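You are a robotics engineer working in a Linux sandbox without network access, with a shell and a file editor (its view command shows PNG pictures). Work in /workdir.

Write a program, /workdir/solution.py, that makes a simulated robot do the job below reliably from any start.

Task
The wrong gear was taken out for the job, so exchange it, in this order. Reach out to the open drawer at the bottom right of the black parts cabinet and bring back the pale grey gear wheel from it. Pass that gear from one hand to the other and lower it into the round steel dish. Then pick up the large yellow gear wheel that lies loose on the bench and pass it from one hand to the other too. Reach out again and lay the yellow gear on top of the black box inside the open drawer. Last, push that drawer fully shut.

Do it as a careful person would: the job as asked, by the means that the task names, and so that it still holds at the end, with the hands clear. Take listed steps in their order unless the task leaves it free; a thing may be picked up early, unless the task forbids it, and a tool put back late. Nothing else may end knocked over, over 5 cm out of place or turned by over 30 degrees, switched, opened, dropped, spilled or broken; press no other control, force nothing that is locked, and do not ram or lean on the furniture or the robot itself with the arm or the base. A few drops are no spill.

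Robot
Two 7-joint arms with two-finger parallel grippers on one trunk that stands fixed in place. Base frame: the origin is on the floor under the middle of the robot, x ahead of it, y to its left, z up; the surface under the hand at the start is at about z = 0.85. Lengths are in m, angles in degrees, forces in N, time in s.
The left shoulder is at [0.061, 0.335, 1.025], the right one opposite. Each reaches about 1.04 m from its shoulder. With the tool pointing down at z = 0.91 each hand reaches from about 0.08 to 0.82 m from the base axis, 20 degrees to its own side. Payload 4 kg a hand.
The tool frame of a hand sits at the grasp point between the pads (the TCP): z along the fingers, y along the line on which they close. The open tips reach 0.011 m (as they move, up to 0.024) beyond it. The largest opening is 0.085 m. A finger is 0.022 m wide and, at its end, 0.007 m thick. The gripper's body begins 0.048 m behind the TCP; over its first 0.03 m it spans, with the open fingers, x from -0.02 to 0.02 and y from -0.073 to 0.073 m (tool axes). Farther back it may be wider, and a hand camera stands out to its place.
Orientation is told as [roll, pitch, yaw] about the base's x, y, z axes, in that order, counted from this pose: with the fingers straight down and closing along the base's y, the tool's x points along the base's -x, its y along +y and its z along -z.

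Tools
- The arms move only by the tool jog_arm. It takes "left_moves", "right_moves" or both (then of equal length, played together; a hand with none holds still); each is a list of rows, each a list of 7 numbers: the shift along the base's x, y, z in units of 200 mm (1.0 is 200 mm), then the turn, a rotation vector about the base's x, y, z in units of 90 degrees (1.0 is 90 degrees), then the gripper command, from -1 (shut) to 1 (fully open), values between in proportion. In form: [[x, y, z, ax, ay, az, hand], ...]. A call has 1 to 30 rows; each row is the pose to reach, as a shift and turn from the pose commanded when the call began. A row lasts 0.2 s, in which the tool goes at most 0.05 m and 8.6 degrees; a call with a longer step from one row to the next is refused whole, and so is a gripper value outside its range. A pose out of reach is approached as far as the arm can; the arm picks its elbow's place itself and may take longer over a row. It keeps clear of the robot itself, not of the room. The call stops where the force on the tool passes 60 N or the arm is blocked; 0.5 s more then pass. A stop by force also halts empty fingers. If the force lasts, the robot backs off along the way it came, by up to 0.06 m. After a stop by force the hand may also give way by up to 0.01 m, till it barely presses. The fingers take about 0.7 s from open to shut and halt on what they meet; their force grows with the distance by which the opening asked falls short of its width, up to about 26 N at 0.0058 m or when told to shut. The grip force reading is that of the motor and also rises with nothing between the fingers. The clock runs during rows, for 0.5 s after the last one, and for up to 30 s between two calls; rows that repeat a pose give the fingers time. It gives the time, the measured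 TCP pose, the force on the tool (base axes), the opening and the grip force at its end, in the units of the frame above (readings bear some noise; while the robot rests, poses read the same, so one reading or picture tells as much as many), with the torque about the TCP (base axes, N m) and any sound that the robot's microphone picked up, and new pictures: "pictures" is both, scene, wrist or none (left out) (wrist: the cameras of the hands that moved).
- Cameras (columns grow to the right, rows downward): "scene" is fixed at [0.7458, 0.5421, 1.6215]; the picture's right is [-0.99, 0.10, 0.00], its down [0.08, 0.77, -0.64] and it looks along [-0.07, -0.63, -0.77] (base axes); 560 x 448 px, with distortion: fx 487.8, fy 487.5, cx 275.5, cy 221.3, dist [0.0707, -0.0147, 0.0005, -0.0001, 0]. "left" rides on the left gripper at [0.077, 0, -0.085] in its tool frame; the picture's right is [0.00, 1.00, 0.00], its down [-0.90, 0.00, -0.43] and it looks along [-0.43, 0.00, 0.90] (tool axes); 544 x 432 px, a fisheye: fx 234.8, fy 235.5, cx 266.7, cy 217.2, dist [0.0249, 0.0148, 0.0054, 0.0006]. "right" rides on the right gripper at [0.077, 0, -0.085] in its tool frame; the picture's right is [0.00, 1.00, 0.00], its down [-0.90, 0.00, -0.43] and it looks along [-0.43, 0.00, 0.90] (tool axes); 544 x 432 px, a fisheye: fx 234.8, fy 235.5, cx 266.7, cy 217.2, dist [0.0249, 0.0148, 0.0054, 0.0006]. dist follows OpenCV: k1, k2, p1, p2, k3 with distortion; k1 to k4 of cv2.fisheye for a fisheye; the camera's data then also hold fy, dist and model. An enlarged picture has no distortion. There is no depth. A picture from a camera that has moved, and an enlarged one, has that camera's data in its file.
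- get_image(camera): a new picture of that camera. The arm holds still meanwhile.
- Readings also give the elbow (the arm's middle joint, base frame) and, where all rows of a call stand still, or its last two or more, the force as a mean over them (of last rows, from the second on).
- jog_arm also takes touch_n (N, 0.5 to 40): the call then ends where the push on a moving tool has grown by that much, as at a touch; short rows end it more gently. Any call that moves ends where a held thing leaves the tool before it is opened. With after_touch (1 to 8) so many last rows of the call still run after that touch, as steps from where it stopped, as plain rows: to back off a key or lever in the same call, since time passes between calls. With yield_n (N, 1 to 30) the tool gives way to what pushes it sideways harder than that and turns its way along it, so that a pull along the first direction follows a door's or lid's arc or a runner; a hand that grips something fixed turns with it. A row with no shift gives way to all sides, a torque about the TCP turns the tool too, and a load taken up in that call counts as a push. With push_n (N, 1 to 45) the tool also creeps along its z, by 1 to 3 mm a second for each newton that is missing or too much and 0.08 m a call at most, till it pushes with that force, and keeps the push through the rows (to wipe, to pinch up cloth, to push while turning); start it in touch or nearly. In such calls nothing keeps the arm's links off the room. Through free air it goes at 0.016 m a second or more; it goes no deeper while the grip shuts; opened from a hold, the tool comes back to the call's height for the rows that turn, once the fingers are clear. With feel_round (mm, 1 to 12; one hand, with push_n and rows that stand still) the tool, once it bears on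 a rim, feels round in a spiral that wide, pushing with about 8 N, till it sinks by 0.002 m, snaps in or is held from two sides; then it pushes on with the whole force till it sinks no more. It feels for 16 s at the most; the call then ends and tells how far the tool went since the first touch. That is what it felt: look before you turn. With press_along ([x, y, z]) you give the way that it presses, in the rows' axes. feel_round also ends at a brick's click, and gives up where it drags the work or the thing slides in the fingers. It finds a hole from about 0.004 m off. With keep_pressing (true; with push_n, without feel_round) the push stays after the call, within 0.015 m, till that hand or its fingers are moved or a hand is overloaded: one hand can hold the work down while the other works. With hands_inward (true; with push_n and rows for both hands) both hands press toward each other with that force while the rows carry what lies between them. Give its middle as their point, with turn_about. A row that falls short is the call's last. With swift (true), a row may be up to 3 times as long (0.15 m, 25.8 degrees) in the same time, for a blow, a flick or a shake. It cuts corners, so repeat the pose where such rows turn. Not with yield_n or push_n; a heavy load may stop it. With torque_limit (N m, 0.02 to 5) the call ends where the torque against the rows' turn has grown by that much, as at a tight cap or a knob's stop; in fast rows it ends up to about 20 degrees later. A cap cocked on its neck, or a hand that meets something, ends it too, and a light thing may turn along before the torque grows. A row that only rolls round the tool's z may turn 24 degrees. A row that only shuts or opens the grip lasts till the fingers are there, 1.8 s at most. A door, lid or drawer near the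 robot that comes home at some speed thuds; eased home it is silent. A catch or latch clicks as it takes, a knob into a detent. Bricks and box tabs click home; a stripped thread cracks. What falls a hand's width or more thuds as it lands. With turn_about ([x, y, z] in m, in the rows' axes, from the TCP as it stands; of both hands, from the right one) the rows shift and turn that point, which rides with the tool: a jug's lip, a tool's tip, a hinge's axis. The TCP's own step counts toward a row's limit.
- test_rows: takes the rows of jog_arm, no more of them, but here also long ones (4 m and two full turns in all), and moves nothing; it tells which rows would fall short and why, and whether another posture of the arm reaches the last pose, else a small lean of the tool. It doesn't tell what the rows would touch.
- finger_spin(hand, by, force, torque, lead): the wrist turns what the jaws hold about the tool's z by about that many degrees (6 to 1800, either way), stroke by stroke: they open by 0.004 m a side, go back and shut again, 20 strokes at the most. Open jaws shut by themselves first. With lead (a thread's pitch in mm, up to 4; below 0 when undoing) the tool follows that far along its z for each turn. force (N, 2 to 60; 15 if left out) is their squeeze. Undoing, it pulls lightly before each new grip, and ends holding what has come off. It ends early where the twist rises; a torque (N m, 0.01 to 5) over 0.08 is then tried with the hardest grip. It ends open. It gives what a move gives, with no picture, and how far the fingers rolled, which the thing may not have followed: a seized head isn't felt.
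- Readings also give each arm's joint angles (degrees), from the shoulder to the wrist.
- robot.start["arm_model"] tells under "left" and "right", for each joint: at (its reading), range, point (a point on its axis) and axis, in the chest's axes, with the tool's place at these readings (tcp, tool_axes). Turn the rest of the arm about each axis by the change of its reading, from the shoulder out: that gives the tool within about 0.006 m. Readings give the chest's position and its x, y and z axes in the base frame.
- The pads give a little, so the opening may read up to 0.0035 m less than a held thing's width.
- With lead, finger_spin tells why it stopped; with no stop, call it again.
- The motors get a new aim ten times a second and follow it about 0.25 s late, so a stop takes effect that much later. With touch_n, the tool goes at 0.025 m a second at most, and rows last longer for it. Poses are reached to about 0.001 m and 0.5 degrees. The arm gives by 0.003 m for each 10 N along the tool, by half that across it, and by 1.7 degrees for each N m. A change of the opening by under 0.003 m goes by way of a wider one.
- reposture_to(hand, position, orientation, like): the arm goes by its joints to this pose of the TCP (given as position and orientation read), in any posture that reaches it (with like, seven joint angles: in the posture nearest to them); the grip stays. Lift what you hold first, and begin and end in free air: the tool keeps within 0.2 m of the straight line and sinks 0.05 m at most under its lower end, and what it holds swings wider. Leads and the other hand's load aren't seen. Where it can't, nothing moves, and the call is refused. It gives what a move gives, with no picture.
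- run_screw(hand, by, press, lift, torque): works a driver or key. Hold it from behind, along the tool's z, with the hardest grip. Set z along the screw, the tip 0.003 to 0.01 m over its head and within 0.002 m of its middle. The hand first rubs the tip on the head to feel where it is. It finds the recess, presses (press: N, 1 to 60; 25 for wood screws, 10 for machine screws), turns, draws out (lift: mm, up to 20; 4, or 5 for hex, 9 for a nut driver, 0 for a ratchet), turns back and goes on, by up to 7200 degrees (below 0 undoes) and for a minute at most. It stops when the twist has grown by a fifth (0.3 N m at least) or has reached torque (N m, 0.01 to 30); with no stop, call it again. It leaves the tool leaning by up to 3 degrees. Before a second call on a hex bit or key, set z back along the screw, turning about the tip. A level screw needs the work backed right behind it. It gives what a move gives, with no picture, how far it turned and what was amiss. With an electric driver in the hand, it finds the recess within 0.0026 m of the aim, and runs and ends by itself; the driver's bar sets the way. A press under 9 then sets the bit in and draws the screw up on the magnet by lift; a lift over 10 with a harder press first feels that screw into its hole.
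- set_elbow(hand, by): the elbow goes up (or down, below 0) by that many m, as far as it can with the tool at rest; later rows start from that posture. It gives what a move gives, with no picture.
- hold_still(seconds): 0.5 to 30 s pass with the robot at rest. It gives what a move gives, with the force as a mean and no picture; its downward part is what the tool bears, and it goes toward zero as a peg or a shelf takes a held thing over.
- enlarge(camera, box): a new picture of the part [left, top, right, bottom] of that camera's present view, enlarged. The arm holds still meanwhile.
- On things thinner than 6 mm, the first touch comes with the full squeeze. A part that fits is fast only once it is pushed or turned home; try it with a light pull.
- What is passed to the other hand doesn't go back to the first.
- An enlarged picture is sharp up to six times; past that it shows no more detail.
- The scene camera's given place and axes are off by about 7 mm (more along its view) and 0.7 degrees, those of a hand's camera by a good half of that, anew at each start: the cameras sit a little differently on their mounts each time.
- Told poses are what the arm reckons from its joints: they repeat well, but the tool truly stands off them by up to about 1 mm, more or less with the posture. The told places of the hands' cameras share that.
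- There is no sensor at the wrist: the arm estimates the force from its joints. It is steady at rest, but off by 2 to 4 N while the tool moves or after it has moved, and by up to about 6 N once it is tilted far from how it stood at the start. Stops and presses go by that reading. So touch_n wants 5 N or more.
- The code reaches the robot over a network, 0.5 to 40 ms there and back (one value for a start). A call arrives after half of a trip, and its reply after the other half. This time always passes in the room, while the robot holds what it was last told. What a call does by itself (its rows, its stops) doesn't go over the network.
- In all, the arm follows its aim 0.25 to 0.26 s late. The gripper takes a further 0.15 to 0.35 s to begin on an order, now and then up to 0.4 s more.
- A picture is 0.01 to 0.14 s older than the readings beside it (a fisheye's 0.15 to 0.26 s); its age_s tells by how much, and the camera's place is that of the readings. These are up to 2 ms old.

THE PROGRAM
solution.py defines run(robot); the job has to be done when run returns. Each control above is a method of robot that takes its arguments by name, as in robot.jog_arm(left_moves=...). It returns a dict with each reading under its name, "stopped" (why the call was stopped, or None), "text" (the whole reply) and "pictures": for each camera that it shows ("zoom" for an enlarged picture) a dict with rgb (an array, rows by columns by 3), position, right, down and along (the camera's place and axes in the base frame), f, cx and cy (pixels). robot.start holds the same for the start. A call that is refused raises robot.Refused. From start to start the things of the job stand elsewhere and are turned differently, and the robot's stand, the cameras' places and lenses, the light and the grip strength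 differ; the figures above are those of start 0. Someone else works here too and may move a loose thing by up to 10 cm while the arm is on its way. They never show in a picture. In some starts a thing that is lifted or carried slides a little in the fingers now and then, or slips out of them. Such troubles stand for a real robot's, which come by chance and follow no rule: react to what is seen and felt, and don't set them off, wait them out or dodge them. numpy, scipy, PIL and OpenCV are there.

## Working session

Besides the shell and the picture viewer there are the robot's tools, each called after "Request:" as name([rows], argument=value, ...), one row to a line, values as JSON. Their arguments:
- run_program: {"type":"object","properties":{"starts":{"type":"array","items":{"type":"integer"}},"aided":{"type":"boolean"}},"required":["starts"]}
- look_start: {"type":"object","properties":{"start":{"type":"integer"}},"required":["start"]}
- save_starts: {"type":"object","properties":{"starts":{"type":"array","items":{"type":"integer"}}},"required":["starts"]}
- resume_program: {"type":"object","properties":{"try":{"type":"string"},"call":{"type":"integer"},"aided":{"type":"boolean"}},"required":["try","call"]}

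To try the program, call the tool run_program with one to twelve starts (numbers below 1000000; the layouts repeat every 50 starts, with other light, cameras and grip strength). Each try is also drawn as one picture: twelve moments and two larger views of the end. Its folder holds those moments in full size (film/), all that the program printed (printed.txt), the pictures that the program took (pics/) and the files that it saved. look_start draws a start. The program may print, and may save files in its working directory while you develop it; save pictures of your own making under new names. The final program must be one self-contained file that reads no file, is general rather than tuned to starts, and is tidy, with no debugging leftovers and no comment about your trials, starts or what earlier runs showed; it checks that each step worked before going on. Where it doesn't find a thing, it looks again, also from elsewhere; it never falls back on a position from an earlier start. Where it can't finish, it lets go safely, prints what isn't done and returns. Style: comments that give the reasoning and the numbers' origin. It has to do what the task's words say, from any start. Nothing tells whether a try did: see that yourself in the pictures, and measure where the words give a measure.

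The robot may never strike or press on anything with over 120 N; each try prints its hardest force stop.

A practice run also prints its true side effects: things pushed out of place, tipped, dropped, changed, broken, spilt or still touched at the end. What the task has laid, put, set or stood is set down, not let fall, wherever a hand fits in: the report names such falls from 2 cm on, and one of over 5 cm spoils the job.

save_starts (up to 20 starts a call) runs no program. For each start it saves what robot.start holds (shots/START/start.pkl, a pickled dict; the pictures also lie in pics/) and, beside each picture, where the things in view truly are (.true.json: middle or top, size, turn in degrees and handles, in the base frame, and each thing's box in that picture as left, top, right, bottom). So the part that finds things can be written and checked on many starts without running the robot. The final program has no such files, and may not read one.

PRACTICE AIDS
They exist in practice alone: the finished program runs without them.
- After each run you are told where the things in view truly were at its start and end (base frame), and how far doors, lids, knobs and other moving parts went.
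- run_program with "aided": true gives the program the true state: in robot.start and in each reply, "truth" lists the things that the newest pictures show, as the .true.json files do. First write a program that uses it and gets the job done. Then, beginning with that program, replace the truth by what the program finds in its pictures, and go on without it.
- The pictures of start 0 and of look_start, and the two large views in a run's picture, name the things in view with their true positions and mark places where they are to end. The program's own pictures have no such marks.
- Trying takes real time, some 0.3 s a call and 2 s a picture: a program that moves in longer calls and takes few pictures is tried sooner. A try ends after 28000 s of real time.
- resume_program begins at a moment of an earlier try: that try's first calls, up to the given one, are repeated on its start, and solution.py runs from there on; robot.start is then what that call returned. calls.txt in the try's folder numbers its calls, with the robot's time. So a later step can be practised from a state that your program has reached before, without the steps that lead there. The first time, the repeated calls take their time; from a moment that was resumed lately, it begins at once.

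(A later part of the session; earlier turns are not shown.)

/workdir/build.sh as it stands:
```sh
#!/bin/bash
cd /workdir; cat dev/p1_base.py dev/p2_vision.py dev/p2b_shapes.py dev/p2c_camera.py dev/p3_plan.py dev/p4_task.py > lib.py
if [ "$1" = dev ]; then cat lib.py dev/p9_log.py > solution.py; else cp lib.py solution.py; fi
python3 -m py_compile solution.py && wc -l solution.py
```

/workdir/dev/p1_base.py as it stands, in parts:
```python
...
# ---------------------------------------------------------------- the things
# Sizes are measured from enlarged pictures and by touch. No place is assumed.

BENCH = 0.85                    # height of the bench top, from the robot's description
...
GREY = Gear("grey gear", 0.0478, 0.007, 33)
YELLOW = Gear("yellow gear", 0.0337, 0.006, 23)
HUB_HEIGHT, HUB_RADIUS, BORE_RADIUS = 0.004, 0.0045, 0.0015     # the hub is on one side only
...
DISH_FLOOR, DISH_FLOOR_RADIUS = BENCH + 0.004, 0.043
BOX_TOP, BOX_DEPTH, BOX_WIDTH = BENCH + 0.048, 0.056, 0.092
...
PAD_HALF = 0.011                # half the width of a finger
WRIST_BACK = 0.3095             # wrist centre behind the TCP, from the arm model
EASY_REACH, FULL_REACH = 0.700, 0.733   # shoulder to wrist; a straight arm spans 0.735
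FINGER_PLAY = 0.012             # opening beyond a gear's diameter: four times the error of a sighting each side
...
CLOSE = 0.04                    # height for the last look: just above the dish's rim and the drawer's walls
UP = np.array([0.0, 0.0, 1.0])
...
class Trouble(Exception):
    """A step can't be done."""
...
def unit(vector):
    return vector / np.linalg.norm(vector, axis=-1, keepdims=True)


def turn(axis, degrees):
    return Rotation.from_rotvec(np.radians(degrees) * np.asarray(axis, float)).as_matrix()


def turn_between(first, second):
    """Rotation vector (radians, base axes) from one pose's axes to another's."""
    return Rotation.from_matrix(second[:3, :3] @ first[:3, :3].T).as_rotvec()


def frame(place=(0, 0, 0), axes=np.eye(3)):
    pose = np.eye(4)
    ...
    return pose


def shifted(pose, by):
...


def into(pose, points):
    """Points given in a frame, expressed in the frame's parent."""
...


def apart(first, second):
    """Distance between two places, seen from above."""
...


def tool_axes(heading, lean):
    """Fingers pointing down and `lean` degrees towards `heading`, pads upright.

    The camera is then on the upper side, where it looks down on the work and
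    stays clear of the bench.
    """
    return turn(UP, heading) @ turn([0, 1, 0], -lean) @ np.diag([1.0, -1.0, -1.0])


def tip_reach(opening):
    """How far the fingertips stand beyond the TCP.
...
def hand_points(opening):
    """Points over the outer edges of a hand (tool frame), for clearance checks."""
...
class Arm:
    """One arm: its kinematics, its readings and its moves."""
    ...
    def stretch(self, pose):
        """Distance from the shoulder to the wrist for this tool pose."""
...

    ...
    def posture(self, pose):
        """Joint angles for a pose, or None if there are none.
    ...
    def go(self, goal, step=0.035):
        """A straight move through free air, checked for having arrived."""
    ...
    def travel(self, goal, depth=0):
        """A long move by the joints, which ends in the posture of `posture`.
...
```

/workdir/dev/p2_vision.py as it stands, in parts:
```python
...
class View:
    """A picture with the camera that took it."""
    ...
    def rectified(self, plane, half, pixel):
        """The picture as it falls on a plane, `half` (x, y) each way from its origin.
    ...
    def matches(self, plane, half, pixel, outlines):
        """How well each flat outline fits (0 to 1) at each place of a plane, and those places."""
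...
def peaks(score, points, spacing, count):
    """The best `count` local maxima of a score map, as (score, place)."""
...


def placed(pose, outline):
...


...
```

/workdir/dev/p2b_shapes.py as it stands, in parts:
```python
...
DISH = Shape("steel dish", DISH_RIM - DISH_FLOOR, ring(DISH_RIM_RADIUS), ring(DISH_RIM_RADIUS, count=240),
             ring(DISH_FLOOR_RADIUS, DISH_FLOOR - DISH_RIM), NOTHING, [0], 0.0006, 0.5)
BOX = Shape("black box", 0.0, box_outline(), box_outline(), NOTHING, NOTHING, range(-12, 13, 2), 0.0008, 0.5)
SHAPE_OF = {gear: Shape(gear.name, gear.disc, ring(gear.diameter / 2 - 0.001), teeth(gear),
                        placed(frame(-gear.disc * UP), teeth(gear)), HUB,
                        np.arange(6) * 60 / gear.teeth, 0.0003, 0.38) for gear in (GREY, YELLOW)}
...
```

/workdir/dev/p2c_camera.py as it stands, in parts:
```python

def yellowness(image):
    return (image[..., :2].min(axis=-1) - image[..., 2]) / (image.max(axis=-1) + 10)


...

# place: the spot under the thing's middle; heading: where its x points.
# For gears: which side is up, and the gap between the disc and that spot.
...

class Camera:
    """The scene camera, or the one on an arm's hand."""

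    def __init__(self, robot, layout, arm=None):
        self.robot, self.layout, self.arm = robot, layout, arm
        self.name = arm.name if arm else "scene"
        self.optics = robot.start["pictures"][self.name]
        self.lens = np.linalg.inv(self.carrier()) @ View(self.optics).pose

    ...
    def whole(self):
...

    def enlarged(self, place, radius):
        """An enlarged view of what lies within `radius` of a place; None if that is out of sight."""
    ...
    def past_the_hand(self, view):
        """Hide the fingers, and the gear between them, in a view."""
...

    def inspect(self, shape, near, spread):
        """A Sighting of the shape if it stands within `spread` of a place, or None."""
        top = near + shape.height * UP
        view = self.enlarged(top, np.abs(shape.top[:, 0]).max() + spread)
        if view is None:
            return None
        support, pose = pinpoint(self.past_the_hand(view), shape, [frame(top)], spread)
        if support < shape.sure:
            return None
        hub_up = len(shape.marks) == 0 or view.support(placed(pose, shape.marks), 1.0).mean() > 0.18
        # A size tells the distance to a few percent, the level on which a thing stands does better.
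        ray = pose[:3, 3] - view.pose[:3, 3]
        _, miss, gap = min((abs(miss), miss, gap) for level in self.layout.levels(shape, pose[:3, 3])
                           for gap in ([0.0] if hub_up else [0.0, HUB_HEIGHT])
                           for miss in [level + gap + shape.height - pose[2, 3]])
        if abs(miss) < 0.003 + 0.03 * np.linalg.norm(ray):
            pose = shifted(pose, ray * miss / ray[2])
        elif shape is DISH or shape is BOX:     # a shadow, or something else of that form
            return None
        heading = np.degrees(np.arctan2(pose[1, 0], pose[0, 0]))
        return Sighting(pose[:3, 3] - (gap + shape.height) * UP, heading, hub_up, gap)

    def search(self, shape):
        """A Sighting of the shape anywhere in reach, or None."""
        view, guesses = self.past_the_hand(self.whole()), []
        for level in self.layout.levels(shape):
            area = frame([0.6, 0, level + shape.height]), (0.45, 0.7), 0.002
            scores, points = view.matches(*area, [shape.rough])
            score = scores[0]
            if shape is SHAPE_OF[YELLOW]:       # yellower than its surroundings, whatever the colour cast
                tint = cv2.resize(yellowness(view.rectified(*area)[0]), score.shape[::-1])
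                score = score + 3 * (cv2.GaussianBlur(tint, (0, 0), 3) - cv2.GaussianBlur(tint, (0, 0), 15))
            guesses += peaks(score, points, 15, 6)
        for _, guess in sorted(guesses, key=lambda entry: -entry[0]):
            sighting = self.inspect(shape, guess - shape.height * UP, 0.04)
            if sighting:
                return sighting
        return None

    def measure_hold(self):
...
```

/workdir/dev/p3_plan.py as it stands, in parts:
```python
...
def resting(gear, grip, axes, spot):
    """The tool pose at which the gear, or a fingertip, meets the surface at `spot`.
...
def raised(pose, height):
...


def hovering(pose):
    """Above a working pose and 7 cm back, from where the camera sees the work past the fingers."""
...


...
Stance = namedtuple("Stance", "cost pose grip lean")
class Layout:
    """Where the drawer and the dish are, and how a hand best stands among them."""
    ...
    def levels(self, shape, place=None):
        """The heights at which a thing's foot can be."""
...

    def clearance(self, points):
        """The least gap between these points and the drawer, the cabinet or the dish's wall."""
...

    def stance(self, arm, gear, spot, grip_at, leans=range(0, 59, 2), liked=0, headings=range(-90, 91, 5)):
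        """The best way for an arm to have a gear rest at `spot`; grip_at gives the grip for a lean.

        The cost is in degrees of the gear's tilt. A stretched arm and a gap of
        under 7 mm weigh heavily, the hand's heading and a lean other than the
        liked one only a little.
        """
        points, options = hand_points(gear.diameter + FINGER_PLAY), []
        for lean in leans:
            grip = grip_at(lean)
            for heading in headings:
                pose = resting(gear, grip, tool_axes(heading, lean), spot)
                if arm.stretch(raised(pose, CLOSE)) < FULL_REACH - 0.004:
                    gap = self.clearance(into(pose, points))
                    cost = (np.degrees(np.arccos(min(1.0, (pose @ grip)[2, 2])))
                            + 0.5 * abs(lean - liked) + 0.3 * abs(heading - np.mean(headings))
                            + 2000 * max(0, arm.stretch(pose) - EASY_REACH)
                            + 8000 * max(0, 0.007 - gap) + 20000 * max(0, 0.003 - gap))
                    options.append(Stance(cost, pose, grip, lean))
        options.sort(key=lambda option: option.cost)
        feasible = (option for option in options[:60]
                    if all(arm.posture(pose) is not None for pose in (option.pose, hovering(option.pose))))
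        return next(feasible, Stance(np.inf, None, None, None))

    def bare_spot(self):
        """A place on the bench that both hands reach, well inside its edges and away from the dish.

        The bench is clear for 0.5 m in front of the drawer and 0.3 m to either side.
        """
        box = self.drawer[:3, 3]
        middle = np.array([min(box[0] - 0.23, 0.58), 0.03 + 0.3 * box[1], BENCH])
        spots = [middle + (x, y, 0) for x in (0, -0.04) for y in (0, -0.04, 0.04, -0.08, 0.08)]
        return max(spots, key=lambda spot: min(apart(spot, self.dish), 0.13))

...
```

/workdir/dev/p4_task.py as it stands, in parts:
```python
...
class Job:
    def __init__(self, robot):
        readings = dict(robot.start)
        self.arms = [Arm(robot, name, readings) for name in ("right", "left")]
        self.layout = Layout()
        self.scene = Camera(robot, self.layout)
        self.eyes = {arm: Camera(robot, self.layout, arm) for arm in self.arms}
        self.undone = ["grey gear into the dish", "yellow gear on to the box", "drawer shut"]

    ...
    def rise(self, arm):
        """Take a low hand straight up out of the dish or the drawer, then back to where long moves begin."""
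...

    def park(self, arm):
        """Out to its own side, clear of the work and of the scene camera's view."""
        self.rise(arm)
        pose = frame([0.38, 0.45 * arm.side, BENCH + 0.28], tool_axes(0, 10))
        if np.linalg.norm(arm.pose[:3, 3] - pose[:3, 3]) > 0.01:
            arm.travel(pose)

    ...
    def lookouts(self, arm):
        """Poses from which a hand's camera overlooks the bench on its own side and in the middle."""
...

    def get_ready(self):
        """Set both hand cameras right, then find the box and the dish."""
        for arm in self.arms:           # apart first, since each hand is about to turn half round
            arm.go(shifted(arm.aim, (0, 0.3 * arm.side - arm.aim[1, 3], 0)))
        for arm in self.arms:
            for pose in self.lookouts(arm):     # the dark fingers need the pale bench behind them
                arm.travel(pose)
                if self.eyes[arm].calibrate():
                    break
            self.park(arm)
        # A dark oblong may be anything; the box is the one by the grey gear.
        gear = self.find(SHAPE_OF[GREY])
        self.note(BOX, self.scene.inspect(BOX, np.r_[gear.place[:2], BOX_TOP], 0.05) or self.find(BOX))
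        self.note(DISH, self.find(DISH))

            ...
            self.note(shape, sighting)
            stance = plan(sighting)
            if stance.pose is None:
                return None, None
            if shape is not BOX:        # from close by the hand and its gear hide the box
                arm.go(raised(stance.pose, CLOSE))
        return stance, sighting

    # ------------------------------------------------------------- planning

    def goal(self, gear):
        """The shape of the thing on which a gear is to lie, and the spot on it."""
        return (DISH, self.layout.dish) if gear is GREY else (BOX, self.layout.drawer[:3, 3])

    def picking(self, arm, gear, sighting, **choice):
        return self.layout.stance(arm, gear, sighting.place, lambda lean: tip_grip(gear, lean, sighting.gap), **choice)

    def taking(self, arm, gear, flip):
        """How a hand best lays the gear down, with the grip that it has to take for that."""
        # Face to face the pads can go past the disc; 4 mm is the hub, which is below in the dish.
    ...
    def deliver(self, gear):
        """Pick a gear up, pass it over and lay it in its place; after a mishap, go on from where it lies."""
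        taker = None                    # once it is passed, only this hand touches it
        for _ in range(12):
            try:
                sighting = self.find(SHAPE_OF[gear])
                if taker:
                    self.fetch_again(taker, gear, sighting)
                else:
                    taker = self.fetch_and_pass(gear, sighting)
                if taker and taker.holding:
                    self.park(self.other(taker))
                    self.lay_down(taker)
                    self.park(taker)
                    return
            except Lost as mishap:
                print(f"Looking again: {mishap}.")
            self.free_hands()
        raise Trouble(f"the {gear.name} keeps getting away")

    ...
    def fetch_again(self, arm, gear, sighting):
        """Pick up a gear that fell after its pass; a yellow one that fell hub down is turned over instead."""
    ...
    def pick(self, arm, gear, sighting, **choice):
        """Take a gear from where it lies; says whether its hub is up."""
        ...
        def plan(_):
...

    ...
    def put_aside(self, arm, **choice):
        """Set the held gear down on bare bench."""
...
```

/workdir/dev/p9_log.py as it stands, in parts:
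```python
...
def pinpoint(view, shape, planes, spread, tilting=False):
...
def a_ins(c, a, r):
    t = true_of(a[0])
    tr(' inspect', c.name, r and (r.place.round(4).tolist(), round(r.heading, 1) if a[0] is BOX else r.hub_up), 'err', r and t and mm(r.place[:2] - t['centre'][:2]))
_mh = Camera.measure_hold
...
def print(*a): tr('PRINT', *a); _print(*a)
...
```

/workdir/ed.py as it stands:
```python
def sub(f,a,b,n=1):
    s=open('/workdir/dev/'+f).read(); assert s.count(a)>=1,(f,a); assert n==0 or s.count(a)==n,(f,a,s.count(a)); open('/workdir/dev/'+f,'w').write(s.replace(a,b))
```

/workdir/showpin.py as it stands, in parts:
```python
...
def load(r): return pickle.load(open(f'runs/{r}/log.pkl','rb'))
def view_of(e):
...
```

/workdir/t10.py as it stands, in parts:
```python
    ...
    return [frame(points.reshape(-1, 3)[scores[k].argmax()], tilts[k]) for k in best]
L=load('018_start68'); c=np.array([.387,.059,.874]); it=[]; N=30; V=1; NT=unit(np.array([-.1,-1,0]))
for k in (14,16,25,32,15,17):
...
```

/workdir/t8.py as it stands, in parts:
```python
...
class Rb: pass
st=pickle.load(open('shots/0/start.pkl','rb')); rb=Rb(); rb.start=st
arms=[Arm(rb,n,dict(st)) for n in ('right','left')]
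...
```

```bash
cd /workdir && cat > e2.py <<'EOF'
from ed import sub
import re
# ---- shapes
sub('p2b_shapes.py', '''def yellowness(image):''', '''def face_height(shape, axes):
    """How high the middle of a thing's top is over the surface on which its lowest edge rests."""
    return np.abs(shape.top[:, 0]).max() * np.linalg.norm(axes[:2, 2]) + shape.height * axes[2, 2]


def slopes(view, shape, spot, spread):
    """The 40 planes, of all tilts, in which a circle of a gear's size shows best over a spot."""
    eye = view.pose[:3, 3]
    middle = raised(frame(spot), 0.015)[:3, 3]
    facing = frame(middle, Rotation.align_vectors([eye - middle], [UP])[0].as_matrix())
    tilts = [turn(UP, heading) @ turn([0, 1, 0], tilt) for tilt in range(5, 91, 5)
             for heading in np.arange(0, 360, 5 / np.sin(np.radians(tilt)))]
    tilts = [axes for axes in tilts if axes[:, 2] @ facing[:3, 2] > 0.3]
    nearness = [(eye[2] - middle[2]) / (eye[2] - spot[2] - face_height(shape, axes)) for axes in tilts]
    ellipses = [placed(frame(axes=facing[:3, :3].T @ axes), shape.rough) * (1, 1, 0) for axes in tilts]
    scores, points = view.matches(facing, spread, 0.0008, [
        np.stack([ellipse[:, 0] * scale, unit(ellipse[:, 1])], axis=1) for ellipse, scale in zip(ellipses, nearness)])
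    scores, points = scores.reshape(len(tilts), -1), points.reshape(-1, 3)
    return [frame(eye + (points[scores[k].argmax()] - eye) / nearness[k], tilts[k])
            for k in np.argsort(-scores.max(axis=1))[:40]]


def yellowness(image):''')
sub('p2b_shapes.py', 'middle = raised(frame(spot), 0.015)[:3, 3]', 'middle = spot + 0.015 * UP')
# ---- camera
s = open('dev/p2c_camera.py').read()
a = s.index('# place: the spot'); b = s.index('class Camera')
s = s[:a] + '''# place: the spot on the surface under the thing; top: the pose of its top face.
# For a gear also: which side is up, the gap under its disc, and whether it lies other than flat.
Sighting = namedtuple("Sighting", "place top hub_up gap tilted", defaults=(None, True, 0.0, False))


''' + s[b:]
a = s.index('    def inspect('); b = s.index('    def search(')
s = s[:a] + '''    def align(self, seen, true):
        """Turn the record of a fixed camera so that what it saw at one place comes to lie at another."""
        rays = unit(np.array([seen, true]) - self.lens[:3, 3])
        self.lens[:3, :3] = Rotation.from_rotvec(np.cross(*rays)).as_matrix() @ self.lens[:3, :3]

    def inspect(self, shape, near, spread, any_tilt=False):
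        """A Sighting of the shape if it stands within `spread` of a place, or None."""
        top = near + shape.height * UP
        view = self.enlarged(top, np.abs(shape.top[:, 0]).max() + spread + 0.015 * any_tilt)
        if view is None:
            return None
        self.past_the_hand(view)
        if any_tilt:
            support, pose = pinpoint(view, shape, slopes(view, shape, near, spread + 0.005), 0.005, tilting=True)
        else:
            support, pose = pinpoint(view, shape, [frame(top)], spread)
        if support < shape.sure:
            return None
        hub_up = len(shape.marks) == 0 or view.support(placed(pose, shape.marks), 1.0).mean() > 0.18
        tilted, height = pose[2, 2] < 0.98, face_height(shape, pose[:3, :3])
        # A size tells the distance to a few percent, the level on which a thing stands does better.
        ray = pose[:3, 3] - view.pose[:3, 3]
        _, miss, gap = min((abs(miss), miss, gap) for level in self.layout.levels(shape, pose[:3, 3])
                           for gap in ([0.0] if hub_up or tilted else [0.0, HUB_HEIGHT])
                           for miss in [level + gap + height - pose[2, 3]])
        if abs(miss) < 0.003 + 0.03 * np.linalg.norm(ray):
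            pose = shifted(pose, ray * miss / ray[2])
        elif shape is DISH or shape is BOX:     # a shadow, or something else of that form
            return None
        return Sighting(pose[:3, 3] - (gap + height) * UP, pose, hub_up, gap, tilted)

    def first_of(self, shape, places, any_tilt=False):
        """The first Sighting at any of these rough places, or None."""
        return next(filter(None, (self.inspect(shape, place, 0.04, any_tilt) for place in places)), None)

''' + s[b:]
s = s.replace('''        for _, guess in sorted(guesses, key=lambda entry: -entry[0]):
            sighting = self.inspect(shape, guess - shape.height * UP, 0.04)
            if sighting:
                return sighting
        return None
''', '''        guesses.sort(key=lambda entry: -entry[0])
        return self.first_of(shape, [top - shape.height * UP for _, top in guesses])

    def changes(self, before):
        """The places on the bench that differ most from an earlier view."""
        area = frame([0.6, 0, BENCH + 0.015]), (0.45, 0.7), 0.002
        (old, points), (new, _) = before.rectified(*area), self.whole().rectified(*area)
        change = np.log((new + 20) / (old + 20))
        change -= cv2.GaussianBlur(change, (0, 0), 20)      # takes out the light and broad shadows
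        score = cv2.GaussianBlur(np.abs(change).max(axis=2), (0, 0), 6)
        return [place - 0.015 * UP for _, place in peaks(score / score.max(), points, 21, 8)]
''')
open('dev/p2c_camera.py', 'w').write(s)
# ---- plan
s = open('dev/p3_plan.py').read()
a = s.index('    def stance('); b = s.index('    def bare_spot(')
s = s[:a] + '''    def best(self, arm, gear, stances):
        """The cheapest of these Stances that the arm can take, once reach and room are counted in.

        Costs are in degrees of tilt. A stretched arm and a gap of under 7 mm weigh heavily.
        """
        points, options = hand_points(gear.diameter + FINGER_PLAY), []
        for stance in stances:
            if arm.stretch(raised(stance.pose, CLOSE)) < FULL_REACH - 0.004:
                gap = self.clearance(into(stance.pose, points))
                options.append(stance._replace(
                    cost=stance.cost + 2000 * max(0, arm.stretch(stance.pose) - EASY_REACH)
                    + 8000 * max(0, 0.007 - gap) + 20000 * max(0, 0.003 - gap)))
        options.sort(key=lambda option: option.cost)
        feasible = (option for option in options[:60]
                    if all(arm.posture(pose) is not None for pose in (option.pose, hovering(option.pose))))
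        return next(feasible, Stance(np.inf, None, None, None))

    def stance(self, arm, gear, spot, grip_at, leans=range(0, 59, 2), liked=0, headings=range(-90, 91, 5)):
        """The best way for an arm to have a gear rest at `spot`; grip_at gives the grip for a lean.

        The gear's tilt counts most, the hand's heading and a lean other than the liked one a little.
        """
        stances = []
        for lean, heading in itertools.product(leans, headings):
            grip = grip_at(lean)
            pose = resting(gear, grip, tool_axes(heading, lean), spot)
            cost = slant((pose @ grip)[:3, 2]) + 0.5 * abs(lean - liked) + 0.3 * abs(heading - np.mean(headings))
            stances.append(Stance(cost, pose, grip, lean))
        return self.best(arm, gear, stances)

    def straddle(self, arm, gear, face):
        """The best way to take a tilted gear from above, by the ends of its level diameter.

        The hand's camera has to see a face at 25 degrees or more on the way there.
        """
        stances = []
        for over, spin, lean in itertools.product((0, 180), range(0, 360, 5), range(0, 76, 15)):
            disc = face @ frame(-gear.disc / 2 * UP, turn([1, 0, 0], over) @ turn(UP, spin))
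            grip = frame([0, 0, tip_reach(gear.diameter) - 0.006], tool_axes(0, lean).T)
            pose = disc @ np.linalg.inv(grip)
            sight = unit(into(hovering(pose), LENS) - disc[:3, 3]) @ disc[:3, 2]
            if abs(pose[2, 1]) < 0.27 and slant(-pose[:3, 2]) < 50 and sight > 0.42:
                cost = slant(-pose[:3, 2]) + 60 * abs(pose[2, 1]) + 20 * np.linalg.norm(turn_between(arm.aim, pose))
                stances.append(Stance(cost, pose, grip, lean))
        return self.best(arm, gear, stances)

''' + s[b:]
open('dev/p3_plan.py', 'w').write(s)
sub('p1_base.py', '''def tool_axes(heading, lean):''', '''def slant(direction):
    """Degrees between a direction and straight up."""
    return np.degrees(np.arccos(np.clip(direction[2], -1, 1)))


def tool_axes(heading, lean):''')
sub('p1_base.py', '''WRIST_BACK = 0.3095 ''', '''LENS = (0.077, 0.0, -0.085)     # a hand's camera in the tool frame
WRIST_BACK = 0.3095 ''')
sub('p2c_camera.py', 'tilted, height = pose[2, 2] < 0.98,', 'tilted, height = slant(pose[:3, 2]) > 11,')
# ---- task
s = open('dev/p4_task.py').read()
s = s.replace('''        """Out to its own side, clear of the work and of the scene camera's view."""
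        self.rise(arm)
        pose = frame([0.38, 0.45 * arm.side, BENCH + 0.28], tool_axes(0, 10))''',
'''        """Back beside its own shoulder: clear of the work, and of the scene camera's view even from behind."""
        self.rise(arm)
        pose = frame([0.25, 0.56 * arm.side, BENCH + 0.21], tool_axes(0, 10))''')
s = s.replace('''        self.undone = [''', '''        self.before = None              # the scene camera's view before anything is moved
        self.undone = [''')
a = s.index('        # A dark oblong may'); b = s.index('    # ------------------------------------------------------------- planning')
s = s[:a] + '''
        def box_in_view(eye):           # a dark oblong may be anything; the box is the one under the grey gear
            gear = eye.search(SHAPE_OF[GREY])
            return gear and eye.inspect(BOX, np.r_[gear.place[:2], BOX_TOP], 0.04)

        box = self.look_round(box_in_view)
        if not box:
            raise Trouble("the grey gear on its box is nowhere to be seen")
        self.note(BOX, box)
        # The scene camera errs by up to 5 cm at this distance, a hand's by a tenth of that.
        rough = self.scene.inspect(BOX, box.place, 0.07)
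        if rough:
            self.scene.align(rough.place, box.place)
        self.before = self.scene.whole()
        self.note(DISH, self.find(DISH))

    def look_round(self, look):
        """What look(camera) first finds with the camera of a free hand, tried from several places."""
        for turn_no, arm in itertools.product(range(4), self.arms):
            if not arm.holding:
                arm.travel(self.lookouts(arm)[turn_no])
                found = look(self.eyes[arm])
                self.park(arm)
                if found:
                    return found
        return None

    def find(self, shape):
        """Look everywhere for the dish or a gear: with the scene camera, then with the hands'."""
        sighting = self.scene.search(shape)
        if not sighting:
            # A gear that fell may stand on its rim or lean on something. It shows as a change in the scene.
            changes = [] if shape is DISH else self.scene.changes(self.before)
            sighting = (self.scene.first_of(shape, changes, any_tilt=True)
                        or self.look_round(lambda eye: eye.first_of(shape, changes, any_tilt=True) or eye.search(shape)))
        if not sighting:
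            raise Trouble(f"the {shape.name} is nowhere to be seen")
        return sighting

    def note(self, shape, sighting):
        """Keep the place of the dish or the box."""
        if sighting and shape is DISH:
            self.layout.dish = np.r_[sighting.place[:2], DISH_FLOOR]
        elif sighting and shape is BOX:
            self.layout.drawer = frame(np.r_[sighting.place[:2], BOX_TOP], sighting.top[:3, :3])

    def home_in(self, arm, shape, sighting, plan):
        """Bring a hand to CLOSE over its work, looking twice on the way.

        plan(sighting) makes the Stance. Gives the last Stance and Sighting, or
        None twice if the thing has left its place or isn't at rest.
        """
        eye, stance = self.eyes[arm], plan(sighting)
        if stance.pose is None:
            raise Trouble(f"the {arm.name} hand can't reach the {shape.name}")
        arm.travel(hovering(stance.pose))
        for neighbour, place in map(self.goal, (GREY, YELLOW)):     # the fingers may have to pass close by them
            if neighbour is not shape and apart(place, sighting.place) < 0.13:
                self.note(neighbour, eye.inspect(neighbour, place, 0.03))
        for spread, tolerance in ((0.055, 0.065), (0.012, 0.004)):
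            before, sighting = sighting, eye.inspect(shape, sighting.place, spread, sighting.tilted)
            if sighting is None or apart(sighting.place, before.place) > tolerance:
                return None, None
            self.note(shape, sighting)
            stance = plan(sighting)
            if stance.pose is None:
                return None, None
            if shape is not BOX:        # from close by the hand and its gear hide the box
                arm.go(raised(stance.pose, CLOSE))
        return stance, sighting

''' + s[b:]
s = s.replace('''    def picking(self, arm, gear, sighting, **choice):
''', '''    def picking(self, arm, gear, sighting, **choice):
        """How a hand best picks the gear up."""
        if sighting.tilted:
            return self.layout.straddle(arm, gear, sighting.top)
''')
s = s.replace('''                if taker:
                    self.fetch_again(taker, gear, sighting)
''', '''                if taker and self.picking(taker, gear, sighting).pose is None:
                    taker = None
                if sighting.tilted:     # first it is laid flat
                    arm = taker or min(self.arms, key=lambda arm: self.picking(arm, gear, sighting).cost)
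                    self.pick(arm, gear, sighting)
                    self.put_aside(arm)
                elif taker:
                    self.fetch_again(taker, gear, sighting)
''')
s = s.replace("# once it is passed, only this hand touches it", "# once it is passed, only this hand touches it, as long as it can reach it")
open('dev/p4_task.py', 'w').write(s)
sub('p9_log.py', "round(r.heading, 1) if a[0] is BOX else r.hub_up)", "round(np.degrees(np.arctan2(r.top[1,0], r.top[0,0])), 1) if a[0] is BOX else r.hub_up, round(slant(r.top[:3,2])))")
EOF
python3 e2.py && ./build.sh dev && cat > t11.py <<'EOF'
from showpin import *
from PIL import Image
def pic(f):
    j=json.load(open(f[:-4]+'.json')); j['rgb']=np.array(Image.open(f).convert('RGB')); return j
class Rb:
    def get_image(s,camera): return {'pictures':{'scene':s.p}}
rb=Rb(); rb.start={'pictures':{'scene':pic('runs/018_start68/pics/030_scene.png')}}; rb.p=pic('runs/018_start68/pics/087_scene.png')
c=Camera(rb,Layout()); print(np.array(c.changes(View(rb.start['pictures']['scene']))))
L=load('018_start68'); c0=np.array([.387,.059,.85])
for k in (14,16,25,32):
    v=view_of(L[k]); t=time.time()
    s,p=pinpoint(v,SHAPE_OF[GREY],slopes(v,SHAPE_OF[GREY],c0+(.01,-.02,0),.045),.005,True); print(k,round(s,2),p[:3,3],p[:3,2],round(time.time()-t,1))
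st=pickle.load(open('shots/0/start.pkl','rb')); rb.start=st
arms=[Arm(rb,n,dict(st)) for n in ('right','left')]
lay=Layout(); lay.drawer=frame([.777,.02,BOX_TOP]); lay.dish=np.array([.44,.109,DISH_FLOOR])
for a in arms:
    P=frame([0.25, 0.56 * a.side, BENCH + 0.21], tool_axes(0, 10)); print(a.posture(P).round()); a.aim=P
    for g in (GREY,YELLOW):
      for pos in ((.387,.059),(.7,-.2)):
        out=[]
        for tilt,h in [(90,-94),(90,0),(90,45),(90,180),(70,180),(70,90),(45,0),(45,180),(15,90)]:
            ax=turn(UP,h)@turn([0,1,0],tilt); t=time.time()
            s=lay.straddle(a,g,frame([*pos,BENCH+face_height(SHAPE_OF[g],ax)],ax))
            out.append('X' if s.pose is None else f'{s.cost:.0f}/{s.lean}/{1000*(into(s.pose,hand_points(g.diameter))[:,2].min()-BENCH):.0f}')
        print(a.name,g.name,pos,*out,round(time.time()-t,1))
EOF
python3 t11.py
```

```text
Traceback (most recent call last):
  File "/workdir/e2.py", line 4, in <module>
    sub('p2b_shapes.py', '''def yellowness(image):''', '''def face_height(shape, axes):
    ~~~^^^^^^^^^^^^^^^^^^^^^^^^^^^^^^^^^^^^^^^^^^^^^^^^^^^^^^^^^^^^^^^^^^^^^^^^^^^^^^^^
  File "/workdir/ed.py", line 2, in sub
    s=open('/workdir/dev/'+f).read(); assert s.count(a)>=1,(f,a); assert n==0 or s.count(a)==n,(f,a,s.count(a)); open('/workdir/dev/'+f,'w').write(s.replace(a,b))
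                                             ^^^^^^^^^^^^^
AssertionError: ('p2b_shapes.py', 'def yellowness(image):')
python3.13: can't open file '/workdir/t11.py': [Errno 2] No such file or directory
```

```bash
cd /workdir && grep -n "def yellowness" dev/*.py && sed -i "s/sub('p2b_shapes.py'/sub('p2c_camera.py'/" e2.py && python3 e2.py && ./build.sh dev; cat > t11.py <<'EOF'
from showpin import *
from PIL import Image
def pic(f):
    j=json.load(open(f[:-4]+'.json')); j['rgb']=np.array(Image.open(f).convert('RGB')); return j
class Rb:
    def get_image(s,camera): return {'pictures':{'scene':s.p}}
rb=Rb(); rb.start={'pictures':{'scene':pic('runs/018_start68/pics/030_scene.png')}}; rb.p=pic('runs/018_start68/pics/087_scene.png')
c=Camera(rb,Layout()); print(np.array(c.changes(View(rb.start['pictures']['scene']))))
L=load('018_start68'); c0=np.array([.387,.059,.85])
for k in (14,16,25,32):
    v=view_of(L[k]); t=time.time()
    s,p=pinpoint(v,SHAPE_OF[GREY],slopes(v,SHAPE_OF[GREY],c0+(.01,-.02,0),.045),.005,True); print(k,round(s,2),p[:3,3],p[:3,2],round(time.time()-t,1))
st=pickle.load(open('shots/0/start.pkl','rb')); rb.start=st
arms=[Arm(rb,n,dict(st)) for n in ('right','left')]
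lay=Layout(); lay.drawer=frame([.777,.02,BOX_TOP]); lay.dish=np.array([.44,.109,DISH_FLOOR])
for a in arms:
    P=frame([0.25, 0.56 * a.side, BENCH + 0.21], tool_axes(0, 10)); print(a.posture(P).round()); a.aim=P
    for g in (GREY,YELLOW):
      for pos in ((.387,.059),(.7,-.2)):
        out=[]
        for tilt,h in [(90,-94),(90,0),(90,45),(90,180),(70,180),(70,90),(45,0),(45,180),(15,90)]:
            ax=turn(UP,h)@turn([0,1,0],tilt); t=time.time()
            s=lay.straddle(a,g,frame([*pos,BENCH+face_height(SHAPE_OF[g],ax)],ax))
            out.append('X' if s.pose is None else f'{s.cost:.0f}/{s.lean}/{1000*(into(s.pose,hand_points(g.diameter))[:,2].min()-BENCH):.0f}')
        print(a.name,g.name,pos,*out,round(time.time()-t,1))
EOF
python3 t11.py
```

```text
dev/p2c_camera.py:3:def yellowness(image):
1283 solution.py
[[0.772 0.058 0.85 ]
 [0.416 0.066 0.85 ]
 [1.008 0.56  0.85 ]
 [0.97  0.398 0.85 ]
 [0.15  0.004 0.85 ]
 [1.014 0.618 0.85 ]
 [0.522 0.676 0.85 ]
 [0.54  0.618 0.85 ]]
14 0.67 [0.392 0.056 0.878] [-0.079 -0.997 -0.002] 1.8
16 0.65 [0.392 0.056 0.878] [-0.078 -0.997 -0.002] 1.8
25 0.57 [0.387 0.053 0.877] [-0.076 -0.997 -0.   ] 1.8
32 0.59 [0.387 0.053 0.877] [-0.079 -0.997 -0.   ] 1.8
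[-146.   21. -109.  108.   15.   71.   34.]
right grey gear (0.387, 0.059) 66/75/15 126/75/12 33/75/15 65/75/10 86/60/11 144/45/11 54/45/6 90/45/9 36/15/-0 0.1
right grey gear (0.7, -0.2) 49/75/15 78/75/15 63/75/15 78/75/15 73/60/16 47/60/13 3/45/13 57/0/7 32/15/4 0.1
right yellow gear (0.387, 0.059) 152/75/8 130/75/6 33/75/8 134/75/6 160/75/-0 155/60/9 44/60/-1 80/0/-4 37/15/-2 0.1
right yellow gear (0.7, -0.2) 49/75/8 78/75/8 63/75/8 78/75/8 73/60/9 47/60/7 3/45/8 57/0/2 32/15/1 0.1
[-146.   21. -109.  108.   15.   71.   34.]
left grey gear (0.387, 0.059) 66/75/15 126/75/12 33/75/15 65/75/10 86/60/11 138/45/14 54/45/6 90/45/9 36/15/-0 0.1
left grey gear (0.7, -0.2) 80/60/5 104/60/8 X 104/60/8 103/30/12 93/30/5 46/75/5 57/0/7 55/30/-9 0.1
left yellow gear (0.387, 0.059) 148/60/4 130/75/6 33/75/8 130/75/2 140/75/6 151/45/7 44/60/-1 80/0/-4 37/15/-2 0.1
left yellow gear (0.7, -0.2) 89/60/0 104/60/2 X 104/60/2 103/30/5 102/45/1 46/75/0 57/0/2 55/30/-9 0.1
```

```bash
cd /workdir && python3 - <<'EOF'
from ed import sub
sub('p2c_camera.py', 'slopes(view, shape, near, spread + 0.005), 0.005', 'slopes(view, shape, near, spread), 0.005')
sub('p2c_camera.py', 'np.abs(shape.top[:, 0]).max() + spread + 0.015 * any_tilt)', 'np.abs(shape.top[:, 0]).max() + spread)')
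sub('p2c_camera.py', '''        top = near + shape.height * UP
        view = self.enlarged''', '''        top, spread = near + shape.height * UP, spread + 0.015 * any_tilt     # a tilted gear stands higher
        view = self.enlarged''')
sub('p3_plan.py', 'def straddle(self, arm, gear, face):', 'def straddle(self, arm, gear, sighting):')
sub('p3_plan.py', '''        stances = []
        for over, spin''', '''        points, stances = hand_points(gear.diameter), []
        for over, spin''')
sub('p3_plan.py', 'disc = face @ frame(', 'disc = sighting.top @ frame(')
sub('p3_plan.py', '''            if abs(pose[2, 1]) < 0.27 and slant(-pose[:3, 2]) < 50 and sight > 0.42:
''', '''            if (abs(pose[2, 1]) < 0.27 and slant(-pose[:3, 2]) < 50 and sight > 0.42
                    and into(pose, points)[:, 2].min() > sighting.place[2] - 0.001):
''')
sub('p4_task.py', 'straddle(arm, gear, sighting.top)', 'straddle(arm, gear, sighting)')
EOF
cat > dev/f_rim.py <<'EOF'

# dev: each gear is first stood on its rim
_fp = Job.fetch_and_pass; DONE = set()
def fetch_and_pass(self, gear, sighting):
    if gear.name in DONE: return _fp(self, gear, sighting)
    arm = min(self.arms, key=lambda arm: self.picking(arm, gear, sighting, leans=[48]).cost)
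    self.pick(arm, gear, sighting, leans=[48]); DONE.add(gear.name)
    lean = -round(90 - np.degrees(np.arcsin(arm.hold[0, 2])))
    self.put_aside(arm, leans=[lean], headings=[180 - 40 * arm.side] if gear is GREY else [180 - 70 * arm.side])
Job.fetch_and_pass = fetch_and_pass
EOF
./build.sh dev; cat dev/f_rim.py >> solution.py
```

```text
1284 solution.py
```

Request:
run_program(starts=[56,60,68], aided=true)

```text
start 56: the program ran to its end; ended at 494 s after 307 calls; force stops 0; side effects: none; picture: runs/019_start56/film.png
truly, at the start (base frame, m): large gear wheel middle [0.773, -0.231, 0.903], turned -90.0 degrees; parts dish middle [0.49, 0.17, 0.867], turned -68.0 degrees; large gear wheel middle [0.506, -0.349, 0.855], turned -14.0 degrees; project box middle [0.777, -0.229, 0.886], turned -90.0 degrees; bottom-row far-right drawer middle [0.803, -0.229, 0.889], slid to 0.115 (shut 0.0, open 0.118); sweep button middle [0.487, 0.308, 0.883], slid to -0.0 (shut 0.0, open 0.003); battery pack middle [0.541, 0.312, 0.896], turned -90.0 degrees; servo tester switch middle [0.487, 0.344, 0.882], turned to -12.0 degrees (shut -12.0, open 12.0); servo horn middle [0.549, 0.378, 0.921], turned to -0.0 degrees (shut -92.0, open 92.0); servo tester middle [0.515, 0.35, 0.884], turned -90.0 degrees; servo angle dial middle [0.491, 0.388, 0.889], turned to -0.0 degrees (shut -90.0, open 90.0); jumper wire middle [0.456, 0.428, 0.852], turned 50.0 degrees
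truly, at the end (base frame, m): large gear wheel middle [0.491, 0.168, 0.859], turned -12.0 degrees; parts dish middle [0.49, 0.169, 0.867], turned -68.0 degrees; large gear wheel middle [0.898, -0.23, 0.903], turned -99.0 degrees; project box middle [0.891, -0.229, 0.886], turned -90.0 degrees; bottom-row far-right drawer middle [0.919, -0.229, 0.889], slid to 0.0 (shut 0.0, open 0.118); jumper wire middle [0.479, 0.551, 0.852], turned -55.0 degrees; flux brush middle [0.488, 0.625, 0.866], turned -32.0 degrees; jumper wire middle [0.456, 0.428, 0.852], turned 50.0 degrees; alcohol dispenser middle [0.5, 0.7, 0.894], turned -90.0 degrees; jumper wire middle [0.52, 0.579, 0.852], turned -15.0 degrees; practice board middle [0.52, 0.49, 0.858], turned -86.0 degrees; servo angle dial middle [0.491, 0.388, 0.889], turned to -0.0 degrees (shut -90.0, open 90.0); servo tester switch middle [0.487, 0.344, 0.882], turned to -12.0 degrees (shut -12.0, open 12.0); servo horn middle [0.549, 0.378, 0.921], turned to -0.0 degrees (shut -92.0, open 92.0); three-way terminal block middle [0.578, 0.515, 0.857], turned -62.0 degrees; servo tester middle [0.515, 0.35, 0.884], turned -90.0 degrees
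truly, parts that move: bottom-row far-right drawer slides from 0 (shut) to 118 (open) mm: 115 at the start, -0 to 115.3 on the way, 0 at the end; sweep button slides from 0 (shut) to 3 (open) mm: -0 at the start, -0 to -0 on the way, -0 at the end; servo tester switch turns from -12 (shut) to 12 (open) degrees: -12 at the start, -12 to -12 on the way, -12 at the end; servo horn turns from -92 (shut) to 92 (open) degrees: -0 at the start, -0 to -0 on the way, -0 at the end; servo angle dial turns from -90 (shut) to 90 (open) degrees: -0 at the start, -0 to -0 on the way, -0 at the end; fifth-lowest-row far-left drawer slides from 0 (shut) to 118 (open) mm: 0 at the start, 0 to 0 on the way, 0 at the end; third-lowest-row far-right drawer slides from 0 (shut) to 118 (open) mm: 0 at the start, 0 to 0 on the way, 0 at the end; fourth-lowest-row far-right drawer slides from 0 (shut) to 118 (open) mm: 0 at the start, 0 to 0 on the way, 0 at the end
Looking again: the yellow gear slipped from the left hand.
The gears are exchanged and the drawer is shut.

start 60: the program ran to its end; ended at 493 s after 369 calls; force stops 0; side effects: none; picture: runs/019_start60/film.png
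truly, at the start (base frame, m): large gear wheel middle [0.823, -0.081, 0.903], turned -90.0 degrees; parts dish middle [0.523, 0.249, 0.867], turned 157.0 degrees; large gear wheel middle [0.703, -0.146, 0.855], turned 86.0 degrees; project box middle [0.827, -0.079, 0.886], turned -90.0 degrees; bottom-row far-right drawer middle [0.853, -0.079, 0.889], slid to 0.115 (shut 0.0, open 0.118); sweep button middle [0.537, 0.458, 0.883], slid to -0.0 (shut 0.0, open 0.003); battery pack middle [0.591, 0.462, 0.896], turned -90.0 degrees; servo tester switch middle [0.537, 0.494, 0.882], turned to -12.0 degrees (shut -12.0, open 12.0); servo tester middle [0.565, 0.5, 0.884], turned -90.0 degrees; servo horn middle [0.599, 0.528, 0.921], turned to -0.0 degrees (shut -92.0, open 92.0); servo angle dial middle [0.541, 0.538, 0.889], turned to -0.0 degrees (shut -90.0, open 90.0)
truly, at the end (base frame, m): large gear wheel middle [0.556, -0.01, 0.874], turned 130.0 degrees; parts dish middle [0.523, 0.249, 0.867], turned 157.0 degrees; large gear wheel middle [0.703, -0.146, 0.855], turned 86.0 degrees; project box middle [0.826, -0.079, 0.886], turned -90.0 degrees; bottom-row far-right drawer middle [0.853, -0.079, 0.889], slid to 0.1151 (shut 0.0, open 0.118); servo angle dial middle [0.541, 0.538, 0.889], turned to -0.0 degrees (shut -90.0, open 90.0); servo tester switch middle [0.537, 0.494, 0.882], turned to -12.0 degrees (shut -12.0, open 12.0); sweep button middle [0.537, 0.458, 0.883], slid to -0.0 (shut 0.0, open 0.003); servo tester middle [0.565, 0.5, 0.884], turned -90.0 degrees; jumper wire middle [0.529, 0.701, 0.852], turned -55.0 degrees; servo horn middle [0.599, 0.528, 0.921], turned to -0.0 degrees (shut -92.0, open 92.0); practice board middle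 [0.57, 0.64, 0.858], turned -86.0 degrees; battery pack middle [0.591, 0.462, 0.896], turned -90.0 degrees; flux brush middle [0.538, 0.775, 0.866], turned -32.0 degrees; jumper wire middle [0.57, 0.729, 0.852], turned -15.0 degrees; alcohol dispenser dish middle [0.55, 0.85, 0.95], slid to -0.0 (shut 0.0, open 0.007)
truly, parts that move: bottom-row far-right drawer slides from 0 (shut) to 118 (open) mm: 115 at the start, 114.9 to 115.1 on the way, 115.1 at the end; sweep button slides from 0 (shut) to 3 (open) mm: -0 at the start, -0 to -0 on the way, -0 at the end; servo tester switch turns from -12 (shut) to 12 (open) degrees: -12 at the start, -12 to -12 on the way, -12 at the end; servo horn turns from -92 (shut) to 92 (open) degrees: -0 at the start, -0 to -0 on the way, -0 at the end; servo angle dial turns from -90 (shut) to 90 (open) degrees: -0 at the start, -0 to -0 on the way, -0 at the end; alcohol dispenser dish slides from 0 (shut) to 7 (open) mm: -0 at the start, -0 to -0 on the way, -0 at the end; fourth-lowest-row far-right drawer slides from 0 (shut) to 118 (open) mm: 0 at the start, 0 to 0 on the way, 0 at the end; fifth-lowest-row far-right drawer slides from 0 (shut) to 118 (open) mm: 4 at the start, 4 to 4 on the way, 4 at the end
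Looking again: the grey gear has moved.
Looking again: the grey gear has moved.
Looking again: the grey gear has moved.
Looking again: the grey gear has moved.
Looking again: the grey gear has moved.
Looking again: the grey gear has moved.
Looking again: the grey gear has moved.
Looking again: the grey gear has moved.
Looking again: the grey gear has moved.
Looking again: the grey gear has moved.
Looking again: the grey gear has moved.
Stopped: the grey gear keeps getting away. Not done: grey gear into the dish; yellow gear on to the box; drawer shut.

start 68: the program ran to its end; ended at 408 s after 244 calls; force stops 0; side effects: none; picture: runs/019_start68/film.png
truly, at the start (base frame, m): large gear wheel middle [0.773, 0.019, 0.903], turned -90.0 degrees; parts dish middle [0.44, 0.109, 0.867], turned -24.0 degrees; large gear wheel middle [0.562, -0.135, 0.855], turned 90.0 degrees; project box middle [0.777, 0.021, 0.886], turned -90.0 degrees; bottom-row far-right drawer middle [0.803, 0.021, 0.889], slid to 0.115 (shut 0.0, open 0.118); sweep button middle [0.487, 0.558, 0.883], slid to -0.0 (shut 0.0, open 0.003); battery pack middle [0.541, 0.562, 0.896], turned -90.0 degrees
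truly, at the end (base frame, m): large gear wheel middle [0.441, 0.108, 0.859], turned 101.0 degrees; parts dish middle [0.44, 0.109, 0.867], turned -24.0 degrees; large gear wheel middle [0.891, 0.022, 0.903], turned 20.0 degrees; project box middle [0.891, 0.021, 0.886], turned -90.0 degrees; bottom-row far-right drawer middle [0.918, 0.021, 0.889], slid to -0.0 (shut 0.0, open 0.118); sweep button middle [0.487, 0.558, 0.883], slid to -0.0 (shut 0.0, open 0.003); servo tester switch middle [0.487, 0.594, 0.882], turned to -12.0 degrees (shut -12.0, open 12.0); servo angle dial middle [0.491, 0.638, 0.889], turned to -0.0 degrees (shut -90.0, open 90.0); servo tester middle [0.515, 0.6, 0.884], turned -90.0 degrees; battery pack middle [0.541, 0.562, 0.896], turned -90.0 degrees; servo horn middle [0.549, 0.628, 0.921], turned to -0.0 degrees (shut -92.0, open 92.0); practice board middle [0.52, 0.74, 0.858], turned -86.0 degrees; jumper wire middle [0.479, 0.801, 0.852], turned -55.0 degrees; jumper wire middle [0.52, 0.829, 0.852], turned -15.0 degrees; three-way terminal block middle [0.578, 0.765, 0.857], turned -62.0 degrees; flux brush middle [0.488, 0.875, 0.866], turned -32.0 degrees
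truly, parts that move: bottom-row far-right drawer slides from 0 (shut) to 118 (open) mm: 115 at the start, -0 to 115 on the way, -0 at the end; sweep button slides from 0 (shut) to 3 (open) mm: -0 at the start, -0 to -0 on the way, -0 at the end; servo tester switch turns from -12 (shut) to 12 (open) degrees: -12 at the start, -12 to -12 on the way, -12 at the end; servo horn turns from -92 (shut) to 92 (open) degrees: -0 at the start, -0 to -0 on the way, -0 at the end; servo angle dial turns from -90 (shut) to 90 (open) degrees: -0 at the start, -0 to -0 on the way, -0 at the end; fifth-lowest-row fourth-from-left drawer slides from 0 (shut) to 118 (open) mm: 0 at the start, 0 to 0 on the way, 0 at the end; fifth-lowest-row fifth-from-left drawer slides from 0 (shut) to 118 (open) mm: 0 at the start, 0 to 0 on the way, 0 at the end; fourth-lowest-row fourth-from-left drawer slides from 0 (shut) to 118 (open) mm: 0 at the start, 0 to 0 on the way, 0 at the end
Looking again: the grey gear slipped from the right hand.
Looking again: the yellow gear slipped from the right hand.
The gears are exchanged and the drawer is shut.
```

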